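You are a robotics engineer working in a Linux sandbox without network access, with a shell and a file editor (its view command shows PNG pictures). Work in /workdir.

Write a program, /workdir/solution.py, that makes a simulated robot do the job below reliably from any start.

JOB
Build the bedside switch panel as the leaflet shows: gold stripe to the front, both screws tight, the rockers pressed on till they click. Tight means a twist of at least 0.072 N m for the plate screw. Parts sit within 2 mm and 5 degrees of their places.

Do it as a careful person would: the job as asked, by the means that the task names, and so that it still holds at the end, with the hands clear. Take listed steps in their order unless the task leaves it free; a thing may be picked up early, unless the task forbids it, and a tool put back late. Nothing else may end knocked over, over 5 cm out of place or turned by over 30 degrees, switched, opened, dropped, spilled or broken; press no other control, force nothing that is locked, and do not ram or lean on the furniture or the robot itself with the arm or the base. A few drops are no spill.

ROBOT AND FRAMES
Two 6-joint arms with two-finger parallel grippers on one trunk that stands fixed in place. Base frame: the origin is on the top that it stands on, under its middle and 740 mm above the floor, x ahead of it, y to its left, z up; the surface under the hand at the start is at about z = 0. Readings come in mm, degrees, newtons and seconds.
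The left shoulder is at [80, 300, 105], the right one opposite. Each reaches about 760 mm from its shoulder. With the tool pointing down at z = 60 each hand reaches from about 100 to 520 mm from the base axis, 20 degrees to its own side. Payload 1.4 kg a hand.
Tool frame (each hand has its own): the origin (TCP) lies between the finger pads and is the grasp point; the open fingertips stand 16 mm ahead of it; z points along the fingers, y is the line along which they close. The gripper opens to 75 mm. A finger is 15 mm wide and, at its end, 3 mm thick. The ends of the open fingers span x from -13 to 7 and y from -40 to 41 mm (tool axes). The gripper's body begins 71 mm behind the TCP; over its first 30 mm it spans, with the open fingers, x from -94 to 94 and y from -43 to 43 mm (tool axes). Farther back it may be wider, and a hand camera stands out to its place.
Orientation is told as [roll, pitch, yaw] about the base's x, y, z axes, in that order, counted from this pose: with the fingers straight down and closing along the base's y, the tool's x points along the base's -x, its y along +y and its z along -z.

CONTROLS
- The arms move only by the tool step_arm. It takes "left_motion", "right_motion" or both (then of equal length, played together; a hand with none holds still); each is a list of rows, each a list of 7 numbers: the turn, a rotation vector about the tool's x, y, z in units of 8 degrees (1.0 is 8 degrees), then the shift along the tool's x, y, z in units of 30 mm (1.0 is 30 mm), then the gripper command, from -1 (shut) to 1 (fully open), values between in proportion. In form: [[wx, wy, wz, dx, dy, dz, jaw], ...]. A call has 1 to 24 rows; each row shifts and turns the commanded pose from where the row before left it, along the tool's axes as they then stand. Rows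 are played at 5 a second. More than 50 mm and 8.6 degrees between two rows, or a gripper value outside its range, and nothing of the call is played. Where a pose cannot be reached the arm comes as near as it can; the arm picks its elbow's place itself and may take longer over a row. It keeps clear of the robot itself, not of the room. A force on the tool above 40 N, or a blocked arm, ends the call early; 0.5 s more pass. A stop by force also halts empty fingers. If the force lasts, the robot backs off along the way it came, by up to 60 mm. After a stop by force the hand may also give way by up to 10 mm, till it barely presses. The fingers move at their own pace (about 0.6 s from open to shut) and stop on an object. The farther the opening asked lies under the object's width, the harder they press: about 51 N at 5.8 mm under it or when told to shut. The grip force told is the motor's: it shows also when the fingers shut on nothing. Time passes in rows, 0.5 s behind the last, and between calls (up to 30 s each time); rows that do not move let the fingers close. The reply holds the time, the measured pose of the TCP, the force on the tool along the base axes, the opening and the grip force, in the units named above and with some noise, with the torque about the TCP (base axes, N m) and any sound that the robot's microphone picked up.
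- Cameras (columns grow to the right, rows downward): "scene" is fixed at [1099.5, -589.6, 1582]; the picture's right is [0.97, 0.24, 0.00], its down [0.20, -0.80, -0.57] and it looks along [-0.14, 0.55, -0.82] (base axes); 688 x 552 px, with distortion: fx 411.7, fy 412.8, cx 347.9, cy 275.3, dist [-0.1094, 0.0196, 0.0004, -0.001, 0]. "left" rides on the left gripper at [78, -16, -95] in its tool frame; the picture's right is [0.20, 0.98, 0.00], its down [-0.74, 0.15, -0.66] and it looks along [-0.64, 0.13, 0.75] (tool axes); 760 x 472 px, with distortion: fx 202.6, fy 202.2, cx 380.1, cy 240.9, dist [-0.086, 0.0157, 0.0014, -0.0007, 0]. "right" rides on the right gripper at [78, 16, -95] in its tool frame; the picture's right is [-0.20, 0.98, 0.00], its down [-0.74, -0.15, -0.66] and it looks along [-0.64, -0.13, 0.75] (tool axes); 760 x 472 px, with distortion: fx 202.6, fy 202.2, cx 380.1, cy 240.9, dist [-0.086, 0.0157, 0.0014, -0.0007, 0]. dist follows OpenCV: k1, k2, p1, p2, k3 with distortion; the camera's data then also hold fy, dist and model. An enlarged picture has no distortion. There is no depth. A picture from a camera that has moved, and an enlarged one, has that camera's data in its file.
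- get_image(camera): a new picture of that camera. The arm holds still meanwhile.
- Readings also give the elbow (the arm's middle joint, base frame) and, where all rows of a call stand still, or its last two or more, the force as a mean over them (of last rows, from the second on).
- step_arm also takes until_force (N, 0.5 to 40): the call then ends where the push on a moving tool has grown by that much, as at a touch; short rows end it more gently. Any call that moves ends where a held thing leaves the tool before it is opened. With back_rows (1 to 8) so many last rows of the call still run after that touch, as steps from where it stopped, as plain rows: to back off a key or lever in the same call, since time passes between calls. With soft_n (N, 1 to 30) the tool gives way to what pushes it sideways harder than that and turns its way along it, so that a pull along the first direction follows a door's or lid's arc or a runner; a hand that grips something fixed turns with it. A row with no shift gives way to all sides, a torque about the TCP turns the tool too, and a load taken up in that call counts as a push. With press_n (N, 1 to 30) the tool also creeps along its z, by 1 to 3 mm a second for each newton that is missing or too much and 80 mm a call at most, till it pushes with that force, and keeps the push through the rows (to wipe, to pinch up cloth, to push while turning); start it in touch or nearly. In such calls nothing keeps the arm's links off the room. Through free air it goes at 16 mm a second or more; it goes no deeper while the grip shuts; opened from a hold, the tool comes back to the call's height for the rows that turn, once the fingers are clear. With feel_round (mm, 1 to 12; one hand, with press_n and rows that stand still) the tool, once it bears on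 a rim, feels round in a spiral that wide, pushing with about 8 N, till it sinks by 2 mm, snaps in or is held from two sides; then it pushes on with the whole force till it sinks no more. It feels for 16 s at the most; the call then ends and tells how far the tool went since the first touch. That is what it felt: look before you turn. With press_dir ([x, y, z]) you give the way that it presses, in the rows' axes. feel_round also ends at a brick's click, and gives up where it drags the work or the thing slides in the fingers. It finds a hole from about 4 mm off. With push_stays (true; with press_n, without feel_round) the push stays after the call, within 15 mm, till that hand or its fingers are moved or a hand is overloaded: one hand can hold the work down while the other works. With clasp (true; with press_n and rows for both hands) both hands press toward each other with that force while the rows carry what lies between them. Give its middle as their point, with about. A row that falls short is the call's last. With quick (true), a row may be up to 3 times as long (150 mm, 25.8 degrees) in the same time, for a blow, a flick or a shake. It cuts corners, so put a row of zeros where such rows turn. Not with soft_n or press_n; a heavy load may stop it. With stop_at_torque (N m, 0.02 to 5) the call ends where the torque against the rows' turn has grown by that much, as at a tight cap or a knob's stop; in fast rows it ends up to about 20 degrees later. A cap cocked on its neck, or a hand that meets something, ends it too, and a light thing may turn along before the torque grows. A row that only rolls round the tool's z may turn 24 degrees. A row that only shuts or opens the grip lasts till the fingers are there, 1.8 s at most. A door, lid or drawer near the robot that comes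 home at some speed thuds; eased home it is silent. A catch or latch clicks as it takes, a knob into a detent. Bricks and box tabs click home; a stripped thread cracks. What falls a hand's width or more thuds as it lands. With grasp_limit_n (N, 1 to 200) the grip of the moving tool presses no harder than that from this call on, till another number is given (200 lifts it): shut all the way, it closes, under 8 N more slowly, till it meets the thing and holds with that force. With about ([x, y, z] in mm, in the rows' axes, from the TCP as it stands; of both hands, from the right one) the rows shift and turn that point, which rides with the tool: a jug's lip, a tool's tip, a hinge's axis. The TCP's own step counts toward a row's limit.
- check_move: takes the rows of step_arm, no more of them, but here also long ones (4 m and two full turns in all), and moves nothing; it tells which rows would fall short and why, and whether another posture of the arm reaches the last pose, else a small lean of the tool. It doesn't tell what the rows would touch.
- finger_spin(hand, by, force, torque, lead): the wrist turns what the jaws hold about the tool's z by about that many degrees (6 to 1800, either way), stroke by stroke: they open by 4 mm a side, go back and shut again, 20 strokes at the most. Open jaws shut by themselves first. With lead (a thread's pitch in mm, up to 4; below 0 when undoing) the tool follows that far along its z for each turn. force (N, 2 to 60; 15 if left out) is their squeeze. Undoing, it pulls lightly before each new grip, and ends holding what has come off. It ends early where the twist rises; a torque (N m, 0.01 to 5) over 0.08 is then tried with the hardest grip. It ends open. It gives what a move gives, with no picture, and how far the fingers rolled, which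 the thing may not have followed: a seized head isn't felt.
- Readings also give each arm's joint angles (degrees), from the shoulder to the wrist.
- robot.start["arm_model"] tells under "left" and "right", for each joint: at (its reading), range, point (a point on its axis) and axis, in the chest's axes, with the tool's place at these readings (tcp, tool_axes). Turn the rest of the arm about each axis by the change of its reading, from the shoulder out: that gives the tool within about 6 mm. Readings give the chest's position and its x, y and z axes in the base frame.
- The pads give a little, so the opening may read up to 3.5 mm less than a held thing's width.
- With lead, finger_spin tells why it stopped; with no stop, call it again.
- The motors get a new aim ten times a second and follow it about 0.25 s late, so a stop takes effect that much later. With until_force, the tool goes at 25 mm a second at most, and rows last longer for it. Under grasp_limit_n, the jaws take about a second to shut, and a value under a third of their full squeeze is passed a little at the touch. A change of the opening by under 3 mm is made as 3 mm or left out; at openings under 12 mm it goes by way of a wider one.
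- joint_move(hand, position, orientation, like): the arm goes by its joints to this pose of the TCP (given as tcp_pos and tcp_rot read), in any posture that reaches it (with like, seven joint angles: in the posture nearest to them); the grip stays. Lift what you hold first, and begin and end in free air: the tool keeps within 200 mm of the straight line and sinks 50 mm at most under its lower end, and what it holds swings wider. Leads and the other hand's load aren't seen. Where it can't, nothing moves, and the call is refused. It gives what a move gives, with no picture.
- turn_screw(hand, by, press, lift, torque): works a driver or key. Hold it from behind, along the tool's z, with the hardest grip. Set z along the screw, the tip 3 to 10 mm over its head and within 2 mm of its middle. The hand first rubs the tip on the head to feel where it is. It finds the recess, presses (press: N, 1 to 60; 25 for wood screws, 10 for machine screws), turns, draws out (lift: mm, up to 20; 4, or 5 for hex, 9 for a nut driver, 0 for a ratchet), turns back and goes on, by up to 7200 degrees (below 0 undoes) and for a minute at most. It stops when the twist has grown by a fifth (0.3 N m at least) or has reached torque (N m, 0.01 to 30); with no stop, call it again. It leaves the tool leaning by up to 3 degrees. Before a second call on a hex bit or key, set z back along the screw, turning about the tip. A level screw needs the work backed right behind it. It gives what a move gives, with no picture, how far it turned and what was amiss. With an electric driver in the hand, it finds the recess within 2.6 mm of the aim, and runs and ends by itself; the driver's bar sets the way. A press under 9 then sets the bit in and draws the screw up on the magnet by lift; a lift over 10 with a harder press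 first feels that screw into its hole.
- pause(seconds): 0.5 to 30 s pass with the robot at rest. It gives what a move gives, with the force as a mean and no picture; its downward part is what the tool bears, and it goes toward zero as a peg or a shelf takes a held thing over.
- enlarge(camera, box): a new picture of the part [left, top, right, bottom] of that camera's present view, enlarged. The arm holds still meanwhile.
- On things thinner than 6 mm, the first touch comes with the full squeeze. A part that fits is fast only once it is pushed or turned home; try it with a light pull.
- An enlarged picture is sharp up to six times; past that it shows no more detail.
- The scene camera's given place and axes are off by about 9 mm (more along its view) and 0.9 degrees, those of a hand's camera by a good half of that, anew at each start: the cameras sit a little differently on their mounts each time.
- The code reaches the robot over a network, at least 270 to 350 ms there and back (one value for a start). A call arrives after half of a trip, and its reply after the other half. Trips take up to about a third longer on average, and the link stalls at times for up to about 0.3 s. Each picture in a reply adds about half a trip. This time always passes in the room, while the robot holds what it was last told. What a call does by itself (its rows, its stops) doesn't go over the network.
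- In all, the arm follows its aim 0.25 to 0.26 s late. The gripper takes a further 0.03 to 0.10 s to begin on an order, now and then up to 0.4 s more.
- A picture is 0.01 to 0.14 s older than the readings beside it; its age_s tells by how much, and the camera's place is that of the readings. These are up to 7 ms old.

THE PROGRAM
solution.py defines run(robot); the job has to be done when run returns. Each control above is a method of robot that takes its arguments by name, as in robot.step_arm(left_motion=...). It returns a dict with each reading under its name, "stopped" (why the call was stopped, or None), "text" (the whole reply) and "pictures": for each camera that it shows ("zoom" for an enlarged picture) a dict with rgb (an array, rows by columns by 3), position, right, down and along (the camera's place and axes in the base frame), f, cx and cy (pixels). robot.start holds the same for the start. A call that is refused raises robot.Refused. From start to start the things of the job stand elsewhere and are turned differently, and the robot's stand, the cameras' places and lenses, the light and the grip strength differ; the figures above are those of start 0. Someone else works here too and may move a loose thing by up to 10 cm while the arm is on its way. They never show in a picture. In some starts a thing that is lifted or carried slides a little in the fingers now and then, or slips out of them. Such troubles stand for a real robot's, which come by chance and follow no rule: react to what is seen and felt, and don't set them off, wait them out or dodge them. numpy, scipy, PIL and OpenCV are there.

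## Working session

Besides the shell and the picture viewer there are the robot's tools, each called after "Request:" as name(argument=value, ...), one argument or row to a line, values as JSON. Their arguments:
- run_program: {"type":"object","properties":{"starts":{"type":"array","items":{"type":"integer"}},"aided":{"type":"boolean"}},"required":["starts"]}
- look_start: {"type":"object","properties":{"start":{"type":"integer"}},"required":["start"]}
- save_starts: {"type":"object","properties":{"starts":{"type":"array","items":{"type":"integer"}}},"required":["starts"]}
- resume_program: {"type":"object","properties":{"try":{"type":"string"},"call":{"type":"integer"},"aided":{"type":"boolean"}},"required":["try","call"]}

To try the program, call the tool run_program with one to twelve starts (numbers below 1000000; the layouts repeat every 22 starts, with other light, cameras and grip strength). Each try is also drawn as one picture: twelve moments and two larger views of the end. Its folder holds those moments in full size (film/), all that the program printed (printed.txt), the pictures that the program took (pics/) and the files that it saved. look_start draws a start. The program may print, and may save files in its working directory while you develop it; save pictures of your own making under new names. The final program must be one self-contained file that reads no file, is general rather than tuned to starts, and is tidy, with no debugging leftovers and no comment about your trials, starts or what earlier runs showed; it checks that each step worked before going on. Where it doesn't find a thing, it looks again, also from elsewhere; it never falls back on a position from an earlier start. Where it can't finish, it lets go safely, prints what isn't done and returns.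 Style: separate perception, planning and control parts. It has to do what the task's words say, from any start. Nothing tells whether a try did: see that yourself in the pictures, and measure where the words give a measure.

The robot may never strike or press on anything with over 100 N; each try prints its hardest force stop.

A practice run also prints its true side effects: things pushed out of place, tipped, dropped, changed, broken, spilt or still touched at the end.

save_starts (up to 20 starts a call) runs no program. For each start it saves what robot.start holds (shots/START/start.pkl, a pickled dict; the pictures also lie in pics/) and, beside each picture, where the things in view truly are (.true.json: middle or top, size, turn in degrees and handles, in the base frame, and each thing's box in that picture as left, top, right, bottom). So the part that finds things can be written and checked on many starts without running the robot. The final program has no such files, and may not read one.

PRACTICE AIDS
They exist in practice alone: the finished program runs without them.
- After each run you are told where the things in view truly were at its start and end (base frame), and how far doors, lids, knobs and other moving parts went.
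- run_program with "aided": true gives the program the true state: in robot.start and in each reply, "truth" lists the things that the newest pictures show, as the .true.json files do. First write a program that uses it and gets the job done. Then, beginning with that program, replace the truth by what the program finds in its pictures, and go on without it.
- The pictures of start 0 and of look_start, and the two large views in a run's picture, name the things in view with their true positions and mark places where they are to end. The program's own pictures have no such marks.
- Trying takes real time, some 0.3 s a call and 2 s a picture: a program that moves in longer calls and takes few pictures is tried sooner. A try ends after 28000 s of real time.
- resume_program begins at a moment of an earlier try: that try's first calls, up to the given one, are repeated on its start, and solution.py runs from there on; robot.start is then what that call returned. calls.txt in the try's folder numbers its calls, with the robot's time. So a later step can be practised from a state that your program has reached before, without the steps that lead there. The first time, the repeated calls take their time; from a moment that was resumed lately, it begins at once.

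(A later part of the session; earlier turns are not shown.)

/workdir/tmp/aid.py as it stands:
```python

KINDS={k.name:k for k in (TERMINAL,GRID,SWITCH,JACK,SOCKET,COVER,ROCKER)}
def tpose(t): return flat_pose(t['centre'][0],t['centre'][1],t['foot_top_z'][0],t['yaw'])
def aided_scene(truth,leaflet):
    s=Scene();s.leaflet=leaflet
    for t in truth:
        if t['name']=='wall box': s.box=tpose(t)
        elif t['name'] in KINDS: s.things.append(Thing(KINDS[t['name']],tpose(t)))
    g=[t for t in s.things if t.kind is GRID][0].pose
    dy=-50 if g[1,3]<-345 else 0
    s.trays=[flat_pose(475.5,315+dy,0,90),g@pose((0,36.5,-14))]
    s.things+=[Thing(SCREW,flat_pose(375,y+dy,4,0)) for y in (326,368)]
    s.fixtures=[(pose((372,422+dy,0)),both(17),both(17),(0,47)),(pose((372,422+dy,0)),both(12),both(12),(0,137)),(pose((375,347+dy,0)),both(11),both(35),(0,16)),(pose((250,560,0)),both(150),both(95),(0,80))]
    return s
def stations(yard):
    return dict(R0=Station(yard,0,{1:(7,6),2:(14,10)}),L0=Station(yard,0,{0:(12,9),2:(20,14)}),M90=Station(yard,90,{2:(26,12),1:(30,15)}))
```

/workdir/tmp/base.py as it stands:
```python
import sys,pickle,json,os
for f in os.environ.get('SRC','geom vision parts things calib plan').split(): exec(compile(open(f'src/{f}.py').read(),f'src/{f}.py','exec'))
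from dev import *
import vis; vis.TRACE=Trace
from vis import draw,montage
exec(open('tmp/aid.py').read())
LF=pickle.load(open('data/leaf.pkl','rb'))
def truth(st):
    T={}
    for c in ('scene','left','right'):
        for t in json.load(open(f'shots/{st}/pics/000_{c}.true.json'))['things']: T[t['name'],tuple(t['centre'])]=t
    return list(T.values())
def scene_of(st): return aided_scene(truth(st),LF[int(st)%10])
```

```bash
cd /workdir && ls && wc -l src/*.py tmp/x*.py tmp/aid.py
```

```text
data
dev.py
mk.sh
mkx.sh
montage.py
pics
py
runs
shots
show.py
solution.py
src
start0
tmp
vis.py
   197 src/arm.py
   148 src/bench.py
   143 src/build.py
   141 src/calib.py
    37 src/devlog.py
   175 src/geom.py
   122 src/parts.py
   109 src/plan.py
   211 src/plan2.py
    59 src/plan3.py
   136 src/things.py
   335 src/vision.py
    28 tmp/x0.py
    23 tmp/x1.py
     8 tmp/x2.py
    34 tmp/x3.py
    22 tmp/x4.py
    24 tmp/x5.py
    21 tmp/x6.py
    16 tmp/aid.py
  1989 total
```

```bash
cd /workdir && cat src/build.py && cat tmp/a1.py tmp/a2.py
```

```text
# ======================================================================================
# Control: building the panel
# ======================================================================================


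class Builder(Bench):
    """Takes the parts up and fits them."""

    def sight(self, arm, thing, shift=5.0, turn=5.0):
        """Where a loose thing lies as the arm's camera sees it from here, or None."""
        kind = thing.kind
        large = kind in (GRID, COVER)
        shot = arm.look(None if large else apply(thing.pose, kind.corners + np.sign(kind.corners - 1e-3) * (shift + 2, shift + 2, 2)))
        fit = spot(arm.calibration, shot, kind.shape, thing.pose, shift, turn)
        self.robot.note('sight', kind=kind.name, guess=thing.pose, fit=fit.pose, support=fit.support, amount=fit.amount, camera=shot.camera, tool=arm.tool, width=arm.width)
        if fit.support < 0.4 or fit.amount < 25:
            return None
        seen = inv(shot.camera) @ fit.pose
        arm.survey.add(thing.key, thing.pose[2, 3], shot, fit)
        arm.survey.adjust()
        T = arm.aim(shot).camera @ seen
        thing.pose = flat_pose(*T[:2, 3], thing.pose[2, 3], yaw_of(T))
        return flat_pose(*T[:3, 3], yaw_of(T))

    def in_hand(self, arm, thing, held, shot, shift):
        """The held thing's pose in the tool's frame, or None where it does not show."""
        tool = shot.camera @ inv(arm.calibration.lens)
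        fit = spot_held(shot, thing.kind.shape, tool, held, shift)
        self.robot.note('held', kind=thing.kind.name, guess=tool @ held, fit=fit.pose, support=fit.support, amount=fit.amount, camera=shot.camera, tool=tool, width=arm.width)
        return inv(tool) @ fit.pose if fit.support > 0.35 and fit.amount > 20 else None

    def pick(self, arm, thing, grip):
        """Take a thing up and return its pose in the tool's frame."""
        handling = Handling(self.scene, arm, thing)
        self.use(arm).opening = handling.opening(grip, thing.pose)
        arm.travel(self.above(arm, thing.pose @ grip.pose, 30), self.scene.obstacles())
        T = self.sight(arm, thing)
        if T is None:
            raise Trouble(f"the {thing.kind.name} is not where it was")
        arm.glide(self.above(arm, T @ grip.pose, 12), 12)
        arm.glide(T @ grip.pose, 8)
        arm.fingers(0, grasp_limit_n=200)
        held = inv(arm.tool) @ T
        held[1, 3] = inv(grip.pose)[1, 3]
        if abs(arm.width - grip.width + 1.5) > 3.5:
            raise Trouble(f"the {thing.kind.name} was not gripped {arm.width} {grip.width}")
        thing.key = object()
        arm.load = np.c_[apply(held, thing.kind.skin), np.full(len(thing.kind.skin), 2.0)]
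        arm.glide(self.above(arm, arm.tool, 35), 12)
        large = thing.kind in (GRID, COVER)
        shot = arm.look(None if large else apply(arm.tool @ held, thing.kind.corners * 1.2 - (0, 0, 2)))
        held = self.in_hand(arm, thing, held, shot, 3.0)
        if held is None:
            raise Trouble(f"the {thing.kind.name} is not in the hand")
        return held

    def above(self, arm, T, height):
        """The pose over T, by this height or as near to it as the arm reaches."""
        while height > 10 and arm.kinematics.margin(arm.kinematics.forward(arm.calibration.joints(shifted(T, height * Z)))) < 1.5:
            height -= 2
        return shifted(T, height * Z)

    def release(self, arm, opening, rise=30):
        arm.fingers(opening)
        arm.load = NO_LOAD
        arm.glide(self.above(arm, arm.tool, rise), 12)

    def set_down(self, arm, thing, held, grip, T):
        obstacles = self.scene.obstacles(thing)
        arm.travel(self.above(arm, T @ inv(held), 25), obstacles)
        arm.glide(shifted(T @ inv(held), -1.5 * Z), 8)
        now = arm.tool @ held
        thing.pose = flat_pose(*now[:2, 3], T[2, 3], yaw_of(now))
        self.release(arm, min(grip.width + 12, 75))

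    def fetch(self, arm, thing, seat):
        cost, placing, first, staging = Handling(self.scene, arm, thing).choose(seat, self.scene.box)
        if placing is None:
            raise Trouble(f"the {thing.kind.name} can't be brought to its place")
        self.robot.note('choice', kind=thing.kind.name, cost=cost, grip=(placing.grip.turn, placing.grip.lean, placing.grip.centre, placing.short), first=first and (first.turn, first.lean), staging=staging)
        if first is not None:
            self.set_down(arm, thing, self.pick(arm, thing, first), first, staging)
        return placing, self.pick(arm, thing, placing.grip)

    def aim_at(self, arm, thing, held, seat, box, shift):
        """From over the seat: the box's pose as the camera sees it, and the thing's pose in the hand."""
        kind = thing.kind
        if kind in (GRID, COVER):
            shot = arm.look(None)
        else:
            near = np.vstack([apply(box @ seat, kind.corners * (1, 1, 0) + np.sign(kind.corners) * (14, 10, 0) + kind.entry * Z),
                              apply(arm.tool @ held, kind.corners)])
            shot = arm.look(near)
        held = self.in_hand(arm, thing, held, shot, 1.0)
        if held is None:
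            raise Trouble(f"the {kind.name} is not in the hand")
        shape = Shape().add(self.scene.assembly_shape(), inv(seat))
        fit = spot(arm.calibration, shot, shape, box @ seat, shift, 1.0, [(kind.shape, arm.tool @ held)])
        self.robot.note('seat', kind=kind.name, guess=box @ seat, fit=fit.pose, support=fit.support, amount=fit.amount, camera=shot.camera, tool=arm.tool, width=arm.width, held=held, seat=seat, cov=fit.covariance,
                        inside=[(t.kind.name, t.seat) for t in self.scene.things if t.seat is not None])
        if fit.support < 0.35:
            raise Trouble("the box is not where it was")
        return fit.pose @ inv(seat), held

    def insert(self, arm, thing, placing, held):
        """Lower a held thing into its seat; returns the box's pose as the arm sees it, and the thing's in the hand."""
        kind, seat, box = thing.kind, placing.seat, self.scene.box

        def over(height, side=np.zeros(3)):
            return shifted(box @ seat @ kind.dipped(side @ seat[:3, :3]) @ inv(held), height * Z)

        def offset():
            return apply(inv(box), (arm.tool @ held)[:3, 3]) - seat[:3, 3]

        arm.travel(self.above(arm, over(kind.entry), 18), self.scene.obstacles(thing))
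        box, held = self.aim_at(arm, thing, held, seat, box, 6)
        for attempt in range(8):
            side = np.array([-1.0, (-1) ** attempt, 0]) * (kind.plug is not None)
            arm.glide(over(kind.entry + 4, side), 6)
            box, held = self.aim_at(arm, thing, held, seat, box, 1.5)
            log = [offset()]
            if side.any():
                arm.glide(over(kind.entry - 2, side), 4)
                log.append(offset())
                way, point = box[:3, :3] @ (side * (2.5, 3.2, 0)), held[:3, 3]
                arm.bear([-2 * Z, -3 * Z, -Z], point)
                arm.bear([0.6 * way - 2 * Z, way - 2 * Z, way - 2 * Z, way - 4 * Z, 0.8 * way - 6 * Z, 0.4 * way - 6 * Z, -3 * Z, 0 * Z], point)
            else:
                arm.glide(over(max(kind.entry - 4, placing.short - 1)), 4)
                log.append(offset())
                arm.bear([-2 * Z, -4 * Z, -4 * Z, -2 * Z, 0 * Z], held[:3, 3])
            log.append(offset())
            entered = offset()[2] < max(placing.short + 1.5, kind.entry - min(4.5, 0.6 * kind.entry))
            if entered and offset()[2] > placing.short + 1:
                arm.glide(over(placing.short - 1), 4)
            log.append(offset())
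            self.robot.note('insert', kind=kind.name, log=np.array(log), short=placing.short)
            if entered:
                return box, held
            arm.glide(shifted(arm.tool, 10 * Z), 6)
        raise Trouble(f"the {kind.name} does not go in")
import sys,os
os.environ['SRC']='geom vision parts things calib plan plan2 plan3'
exec(open('tmp/base.py').read())
L=load(sys.argv[1]);lo=int(sys.argv[2]) if len(sys.argv)>2 else 0;hi=int(sys.argv[3]) if len(sys.argv)>3 else 99999
only=sys.argv[4].split(',') if len(sys.argv)>4 else None
f=lambda v:' '.join(f'{x:.1f}' for x in v)
for n,name,kw,r,w in L:
    if not lo<=n<=hi: continue
    if name.startswith('note:'):
        name=name[5:]
        if only and name not in only: continue
        if 'fit' in kw and 'guess' in kw: print(n,name,kw.get('kind','')[:10],'|',f(difference(kw['fit'],kw['guess'])),'| sup',round(kw['support'],2),round(kw['amount']))
        elif name=='choice': print(n,name,kw['kind'],f(kw['grip'][:2]),kw['grip'][2],kw['grip'][3],kw['first'],kw['staging'] is not None and state_of(kw['staging']).round())
        elif name=='insert': print(n,name,kw['short'],' > '.join(f(v if i==0 else v[:3]) for i,v in enumerate(kw['log'])))
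        elif name not in('push','drag'): print(n,name,{k:(np.round(v,1).tolist() if isinstance(v,(np.ndarray,float)) else v) for k,v in kw.items()})
    elif 'text' in r and n:
        t=[l for l in r['text'].split('\n') if not l.startswith(('left','right','chest','time','truth')) and l.strip()]
        if t and name not in('enlarge','get_image'): print(n,name,' / '.join(t)[:300])
import sys,os
os.environ['SRC']='geom vision parts things calib plan plan2 plan3'
exec(open('tmp/base.py').read())
KINDS['screw']=SCREW
def overlay(run,ns,cols=3,w=500,out='tmp/m1.png'):
    L=load(run);P={x[0]:x for x in L if x[3].get('pictures')};ims=[]
    for n in ns:
        p=Picture(pic(list(P[n][3]['pictures'].values())[0]));items=[]
        for m,name,kw,r,_ in L:
            if m==n and name.startswith('note:') and 'camera' in kw:
                p.pose=kw['camera'];p.hidden_by=[(hand_shape(max(kw['width'],0)),kw['tool'])]
                k=KINDS.get(kw.get('kind'))
                if name in('note:sight','note:held','note:check'): items.append((k.shape,kw['fit']))
                elif name=='note:seat':
                    s=Shape().add(BOX.shape)
                    for nm,T in kw['inside']: s.add(KINDS[nm].shape,T)
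                    items.append((s,kw['fit']@inv(kw['seat']),[(k.shape,kw['tool']@kw['held'])] if kw.get('held') is not None else []))
                hand=(hand_shape(max(kw['width'],0)),kw['camera']@inv(kw['lens']) if 'lens' in kw else kw['tool'])
        im=draw(p,items,gamma=0.55);cv2.putText(im,str(n),(5,18),0,0.6,(0,255,255),2);ims.append(im)
    cv2.imwrite(out,montage(ims,cols,w))
if __name__=='__main__': overlay(sys.argv[1],[int(a) for a in sys.argv[4:]],int(sys.argv[2]),int(sys.argv[3]))
```

```bash
cd /workdir && cat src/parts.py src/things.py src/plan3.py
```

```text
# ======================================================================================
# The things of the job (origin in the middle of the underside, front toward -y)
# ======================================================================================

BOX_SIZE, WALL, FLOOR, LEDGE = np.array([269.0, 105.0, 47.0]), 3.8, 6.0, 39.8
GRID_TOP, COVER_TOP, FLANGE, MODULE_TOP = LEDGE + 5.0, 55.0, 15.6, 26.3
SLOTS = (-87.5, -62.5, -37.5, -12.5, 12.5, 37.5, 75.0)
SCREW_X, SCREW_LENGTH, SHANK, HEAD = 120.0, 26.1, 21.5, 4.15
TRAY_HALF, TRAY_FLOOR, TRAY_RIM, BATTENS = np.array([140.0, 135.5]), 4.0, 9.0, 14.0


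def box_shape():
    x, y, z = BOX_SIZE / (2, 2, 1)
    s = Shape().block((-x, x), (-y, y), (0, z), fillet=0.3, corner=1.7, filled=False).cuboid((-x, x), (-y, y), (0, FLOOR))
    s.rim((WALL - x, x - WALL), (WALL - y, y - WALL), z, out=-1)
    s.rim((WALL - x, x - WALL), (WALL - y, y - WALL), FLOOR, out=0, weight=0.4)
    s.block((-29.5, 29.5), (-13.5, 13.5), (FLOOR, 10.6), corner=1.5, foot=1, filled=False)
    s.rim((-26.5, 26.5), (-10.5, 10.5), 10.6, out=-1).rim((-26.5, 26.5), (-10.5, 10.5), FLOOR, out=0)
    for k in (-1, 1):
        s.cuboid((-x, x), (k * y, k * (y - WALL)), (0, z)).cuboid((k * x, k * (x - WALL)), (-y, y), (0, z))
        s.cuboid((-29.5, 29.5), (k * 10.5, k * 13.5), (FLOOR, 10.6)).cuboid((k * 26.5, k * 29.5), (-13.5, 13.5), (FLOOR, 10.6))
        s.block(sorted((k * 104, k * (x - 2))), (-30, 30), (FLOOR, LEDGE), foot=1)
        s.circle((k * SCREW_X, 0, LEDGE), 2.7, out=-1)
        s.rod(k * 110, 19, (LEDGE + 0.5, LEDGE + 5), 3).circle((k * 110, 19, 46.7), 1.5, out=1, count=8)
    return s


def grid_shape():
    s = Shape().block((-128, 128), (-30, 30), (0, 5), fillet=0.3, corner=2, foot=1, filled=False)
    bars = (-100, -75, -50, -25, 0, 25, 50, 100)
    for a, b in zip(bars, bars[1:]):
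        s.rim((a + 1.25, b - 1.25), (-20.5, 20.5), 5, Z, -1).rim((a + 1.25, b - 1.25), (-20.5, 20.5), 0, -Z, -1)
    for a in bars[1:-1]:
        s.cuboid((a - 1.25, a + 1.25), (-20.5, 20.5), (0, 5))
    for k in (-1, 1):
        s.cuboid((-128, 128), (k * 20.5, k * 30), (0, 5)).cuboid((k * 98.75, k * 128), (-30, 30), (0, 5))
        s.circle((k * SCREW_X, 0, 5), 3.4, out=-1).circle((k * 110, 19, 5), 3.6, out=-1)
    return s


def cover_shape():
    x, y = BOX_SIZE[:2] / 2
    s = Shape().block((-x, x), (-y, y), (0, 8), fillet=0.5, corner=3, foot=1, filled=False)
    s.rim((-100.75, 100.75), (-24.25, 24.25), 8, Z, -1).rim((-100.75, 100.75), (-24.25, 24.25), 0, -Z, -1)
    s.rim((-100.3, 100.3), (-42, -38), 8, out=0)
    for k in (-1, 1):
        s.cuboid((-x, x), (k * 24.25, k * y), (0, 8)).cuboid((k * 100.75, k * x), (-y, y), (0, 8))
        s.circle((k * SCREW_X, 0, 8), 3.4, out=-1)
    return s


def terminal_shape():
    s = Shape().block((-26, 26), (-10, 10), (0, 20), fillet=0.5, foot=1)
    for k in range(-2, 3):
        s.circle((10 * k, 0, 20.1), 2.8)
    return s


def module_shape(half):
    s = Shape().block((1.3 - half, half - 1.3), (-19.8, 19.8), (0.5, FLANGE), corner=0.5, foot=0.6)
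    s.block((-half, half), (-28, 28), (FLANGE, FLANGE + 2), foot=1)
    return s.block((-half, half), (-23.6, 23.6), (FLANGE + 2, MODULE_TOP), fillet=1, foot=0.5)


def switch_shape():
    return module_shape(12.2).block((-5, 5), (-7.5, 7.5), (MODULE_TOP, 30.5), fillet=0.8, foot=1)


def jack_shape():
    s, mouth = module_shape(12.2), [(-6, 4.5), (6, 4.5), (6, -4.4), (3, -4.4), (3, -6.8), (-3, -6.8), (-3, -4.4), (-6, -4.4)]
    for a, b in zip(mouth, mouth[1:] + mouth[:1]):
        s.line((*a, MODULE_TOP + 0.1), (*b, MODULE_TOP + 0.1), Z)
    return s


def socket_shape():
    s = module_shape(24.7).circle((0, 0, MODULE_TOP + 0.1), 19.5, weight=0.5, count=32)
    return s.circle((-9.5, 0, MODULE_TOP + 0.1), 2.6).circle((9.5, 0, MODULE_TOP + 0.1), 2.6)


def rocker_shape():
    return Shape().block((-11, 11), (-22, 22), (0, 11), fillet=1, foot=1)


def screw_shape():
    s = Shape().rod(0, 0, (12, SHANK - 1), 2.45).rod(0, 0, (2, 12), 2.45).rod(0, 0, (SHANK + 0.3, SCREW_LENGTH - 1), HEAD, weight=2)
    return s.circle((0, 0, SHANK), HEAD, -Z, 1).circle((0, 0, SCREW_LENGTH), HEAD, Z, 1, fillet=1)


def leaflet_shape():
    """The leaning leaflet with its two dark drawings; the origin lies under the middle of its lower edge."""
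    board = Shape().rim((-210, 210), (0, 297), 0, out=0).cuboid((-210, 210), (0, 297), (-6, 0))
    board.rim((12.8, 188.4), (10.6, 78.2), 0, out=0, weight=2).rim((36, 165.6), (29.8, 59), 0, out=0, weight=2)
    drawing = [(-164, 39.4), (-52.8, 10.6), (-36.8, 41), (-37.2, 58.2), (-146.8, 85.8), (-163.2, 56.6)]
    for a, b in zip(drawing, drawing[1:] + drawing[:1]):
        board.line((*a, 0), (*b, 0), Z, weight=2)
    return Shape().add(board, pose((0, 0, 5.5), rot("x", 60)))


def hand_shape(width):
    """The gripper in its tool frame: the fingers' edges, and solids for the fingers and the body."""
    s = Shape()
    for k in (-1, 1):
        def at(x, y, z):
            return np.array([x, k * (width / 2 + y), z])
        ridge = [at(6, 3.92, 12), at(6, 8.1, -11.6), at(6, 17.84, -35)]
        for a, b in zip(ridge, ridge[1:]):
            out = unit(np.cross(b - a, X))
            s.line(a, b, X, unit(out * np.sign(out[1]) * k - 0.5 * X), 1.5)
        s.line(at(6.26, 0.6, 15.6), at(6.26, 2.0, 15.6), X, Z, weight=3)
        s.line(at(-8.6, 0.2, 13), at(-33, 1.0, -15), -k * Y, unit(np.array([-1, 0, 0.7])))
        s.line(at(4, 0.2, 15.9), at(-7.6, 0.2, 15.9), -k * Y, Z)
        levels = [[at(6, 0, z), at(6, y, z), at(x, 0, z), at(x, 2.5, z)] for x, y, z in FINGER]
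        for a, b in zip(levels, levels[1:]):
            s.solid(a + b)
    return s.cuboid((-94, 6), (-48, 48), (-101, -70))


TIP = np.array([0.0, 0.0, 15.0])
FINGER = ((-7.5, 3.0, 15.7), (-30, 8.0, -12), (-74, 28.0, -58), (-88, 26.0, -70))


class Grip:
    """A way to hold a thing. The fingers close along its y (turn 0 or 180) or along its x (90 or 270) and
    lean about that line; their lowest corner is at `floor`, and the pads' middle over `centre`."""

    PAD = np.array([(x, 0, z) for z in np.arange(15.7, -9, -0.5) for x in np.arange(6, 0.815 * z - 20.3, -0.5)])

    def __init__(self, turn, lean, centre, width, floor, top):
        self.turn, self.lean, self.centre, self.width = turn, lean, np.array(centre, float), width
        R = rot("z", turn) @ rot("y", -lean) @ DOWN
        pad = self.PAD @ R.T
        rise = floor - pad[:, 2].min()
        touch = pad[pad[:, 2] + rise <= top].mean(0)
        self.pose = pose((centre[0] - touch[0], centre[1] - touch[1], rise), R)
        self.cost = abs(lean) + (lean / 10) ** 2 + abs(centre[0]) / 8


def grips(turns, centres, width, floor, top, leans=range(-25, 41, 5)):
    return [Grip(t, a, c, width, floor, top) for t in turns for c in centres for a in leans]


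ACROSS_Y, ACROSS_X, MIDDLE = (0, 180), (90, 270), [(0, 0)]


class Kind:
    """A sort of part: its edges, the blocks that it fills, its places in the box and the ways to hold it."""

    def __init__(self, name, shape, blocks, seats, ways, entry=0.0, symmetric=False, drop=0.0, plug=None):
        self.name, self.shape, self.blocks, self.grips = name, shape, blocks, ways
        self.seats = [pose(p) for p in seats]
        self.turns = (0, 180) if symmetric else (0,)
        self.entry, self.drop, self.plug = entry, drop, plug
        self.low, self.high = np.min(blocks, (0, 2)), np.max(blocks, (0, 2))
        self.corners = np.array(list(itertools.product(*zip(self.low, self.high))))
        self.skin = np.array([p for xs, ys, zs in blocks for y in ys for p in spread((xs[0], y, zs[0]), (xs[1], y, zs[0]), 20)])

    def dipped(self, side):
        """The pose in which the lower corner on this side of the plug hangs low, just inside its opening."""
        if not side.any():
            return np.eye(4)
        corner = side * (*self.plug, 0)
        about_y, about_x = np.degrees(1.15 / np.array(self.plug)) * side[:2]
        return pose(corner - 0.7 * side, rot("y", about_y) @ rot("x", -about_x)) @ pose(-corner)


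def both(half):
    return -half, half


def frame_blocks(outer, inner, zs):
    (x, y), (u, v) = outer, inner
    return [(both(x), (-y, -v), zs), (both(x), (v, y), zs), ((-x, -u), both(y), zs), ((u, x), both(y), zs)]


def module_kind(name, shape, half, slots, symmetric, extra=()):
    blocks = [(both(half), both(28), (0, FLANGE + 2)), (both(half), both(23.5), (0, MODULE_TOP)), *extra]
    ways = grips(ACROSS_Y, MIDDLE, 47, FLANGE + 4, MODULE_TOP) + grips(ACROSS_X, MIDDLE, 2 * half, FLANGE + 4, MODULE_TOP)
    return Kind(name, shape, blocks, [(x, 0, GRID_TOP - FLANGE) for x in slots], ways, FLANGE, symmetric, 9.0, (half - 1.3, 19.8))


BOX = Kind("box", box_shape(), frame_blocks(BOX_SIZE[:2] / 2, BOX_SIZE[:2] / 2 - WALL, (0, BOX_SIZE[2]))
           + [(both(134), both(52), (0, FLOOR)), ((-134, -104), both(30), (0, LEDGE)), ((104, 134), both(30), (0, LEDGE))], [],
           grips(ACROSS_Y, [(x, y) for x in range(-99, 100, 33) for y in both(50.6)], WALL, 24, 47, range(0, 41, 10)))
TERMINAL = Kind("terminal block", terminal_shape(), [(both(26), both(10), (0, 20))], [(0, 0, FLOOR)],
                grips(ACROSS_Y, MIDDLE, 20, 11, 20) + grips(ACROSS_X, MIDDLE, 52, 11, 20), 4.6, symmetric=True, plug=(26, 10))
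GRID = Kind("grid frame", grid_shape(), frame_blocks((128, 30), (98.75, 20.5), (0, 5)), [(0, 0, LEDGE)],
            grips(ACROSS_Y, [(x, 0) for x in (0, -40, 40)], 60, -2, 5)
            + grips(ACROSS_X, [(x, 0) for x in (0, -25, 25, -50, 50)], 2.5, -1.5, 5), 7.2)
SWITCH = module_kind("switch module", switch_shape(), 12.2, SLOTS[:5], True, [(both(5), both(8), (0, 30.4))])
JACK = module_kind("telephone jack module", jack_shape(), 12.2, SLOTS[5:6], False)
SOCKET = module_kind("socket module", socket_shape(), 24.7, SLOTS[6:], True)
COVER = Kind("cover plate", cover_shape(), frame_blocks(BOX_SIZE[:2] / 2, (100.75, 24.25), (0, 8)), [(0, 0, BOX_SIZE[2])],
             grips(ACROSS_Y, [(x, y) for x in (0, -40, 40) for y in both(38.4)], 28.3, 3.5, 8, range(-10, 21, 5)), 8.5, drop=7.0)
SCREW = Kind("screw", screw_shape(), [(both(3.5), both(3.5), (0, SCREW_LENGTH))], [(x, 0, LEDGE) for x in both(SCREW_X)],
             grips(range(0, 360, 15), MIDDLE, 2 * HEAD, 20, SCREW_LENGTH, (0,)), COVER_TOP - LEDGE)
for _grip in SCREW.grips:
    _grip.pose[:2, 3] = 0
ROCKER = Kind("switch rocker", rocker_shape(), [(both(11), both(22), (0, 11))], [(x, 0, GRID_TOP - FLANGE + MODULE_TOP) for x in SLOTS[:5]],
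              grips(ACROSS_Y, MIDDLE, 44, 3, 11) + grips(ACROSS_X, MIDDLE, 22, 5, 11), 4.2, symmetric=True, drop=2.0)


class Thing:
    """A part: its pose in the base frame while it is loose, or its seat in the box's frame once it is in."""

    def __init__(self, kind, T):
        self.kind, self.pose, self.seat, self.key = kind, T, None, object()


class Scene:
    """What is known of the table."""

    def __init__(self):
        self.box, self.leaflet, self.trays, self.things, self.fixtures = None, None, [], [], []

    def pose_of(self, thing, box=None):
        return thing.pose if thing.seat is None else (self.box if box is None else box) @ thing.seat

    def surroundings(self, without=None):
        """Everything but the box and what is in it."""
        found = Obstacles().add(self.leaflet @ pose((0, 0, 5.5), rot("x", 60)), both(210), (0, 297), (-6, 0))
        for T in self.trays:
            for block in frame_blocks(TRAY_HALF, TRAY_HALF - 3, (0, TRAY_RIM)) + [(*map(both, TRAY_HALF), (0, TRAY_FLOOR))]:
                found.add(T, *block)
        for fixture in self.fixtures:
            found.add(*fixture)
        for thing in self.things:
            if thing.seat is None and thing is not without:
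                for block in thing.kind.blocks:
                    found.add(thing.pose, *block)
        return found

    def assembly(self, without=None):
        """The box and what is in it, in the box's frame."""
        found = Obstacles()
        for kind, T in [(BOX, np.eye(4))] + [(t.kind, t.seat) for t in self.things if t.seat is not None and t is not without]:
            for block in kind.blocks:
                found.add(T, *block)
        return found

    def assembly_shape(self, weights=None):
        """The box and what is in it; `weights` says how much each kind's edges count."""
        shape = Shape()
        for kind, T in [(BOX, np.eye(4))] + [(t.kind, t.seat) for t in self.things if t.seat is not None]:
            shape.add(kind.shape, T, 1.0 if weights is None else weights.get(kind, 0.0))
        return shape

    def level_at(self, p):
        on_tray = any((np.abs(apply(inv(T), p)[:2]) < TRAY_HALF).all() for T in self.trays)
        return TRAY_FLOOR * on_tray

    def holds(self, kind):
        return [thing for thing in self.things if thing.kind is kind and thing.seat is not None]

    def obstacles(self, without=None):
        return self.surroundings(without).joined(self.assembly(without), self.box)


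class Placing:
    """A grip that takes a thing to its seat, stopping `short` above it where the fingers have no room."""

    def __init__(self, grip, seat, short):
        self.grip, self.seat, self.short = grip, seat, short
        self.cost = grip.cost + 2.0 * short


class Handling:
    """Chooses how an arm is to take a thing up and bring it to a seat."""

    def __init__(self, scene, arm, thing):
        self.scene, self.arm, self.thing = scene, arm, thing
        self.obstacles = scene.obstacles(thing)

    def opening(self, grip, T):
        """An opening with which the fingers can go down round the thing lying at T, or None."""
        for play in (12, 7):
            width = min(max(grip.width + play, 12), 75)
            if self.arm.reaches(T @ grip.pose, self.obstacles, width, rise=22, spare=0.2, load=NO_LOAD):
                return width
        return None

    def placings(self, seat, box):
        kind, inside, found = self.thing.kind, self.scene.assembly(self.thing), []
        around = self.scene.surroundings(self.thing)
        for turn, grip in itertools.product(kind.turns, kind.grips):
            turned = seat @ pose(R=rot("z", turn))
            points, radii = self.arm.body.gripper(grip.width + 4)
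            points = apply(turned @ grip.pose, points)
            if self.arm.reaches(box @ turned @ grip.pose, around, grip.width + 4, rise=kind.entry + 10, load=NO_LOAD):
                for short in np.arange(0, kind.drop + 0.1, 0.5):
                    if (inside.distance(points + short * Z) - radii).min() > 0.3:
                        found.append(Placing(grip, turned, short))
                        break
        return sorted(found, key=lambda placing: placing.cost)

    def choose(self, seat, box):
        """The cost, the placing and, where the grip has to be changed, the first grip and where to set the thing down."""
        placings, T = self.placings(seat, box), self.thing.pose
        first = sorted((grip for grip in self.thing.kind.grips if self.opening(grip, T)), key=lambda grip: grip.cost)
        best = min(((p.cost, p, None, None) for p in placings if p.grip in first), default=(np.inf, None, None, None), key=lambda c: c[0])
        if self.thing.kind in (GRID, COVER, SCREW):
            return best
        sign = self.arm.kinematics.sign
        spots = [flat_pose(x, sign * y, 0, yaw) for x, y in STAGING for yaw in range(0, 360, 15)]
        spots = [S for S in spots if self.obstacles.distance(apply(S, self.thing.kind.corners * (1.3, 1.3, 0) + 8 * Z)).min() > 7.9]
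        for placing in placings:
            if placing.cost + 25 < best[0]:
                for S, grip in itertools.product([S for S in spots if self.opening(placing.grip, S)], first[:6]):
                    if self.arm.kinematics.margin(S @ placing.grip.pose) > 12 and self.arm.kinematics.margin(S @ grip.pose) > 12 and self.opening(grip, S):
                        return placing.cost + 25, placing, grip, S
        return best


STAGING = ((285, 330), (285, 390), (230, 350), (290, 280))
NO_LOAD = np.zeros((0, 4))
```

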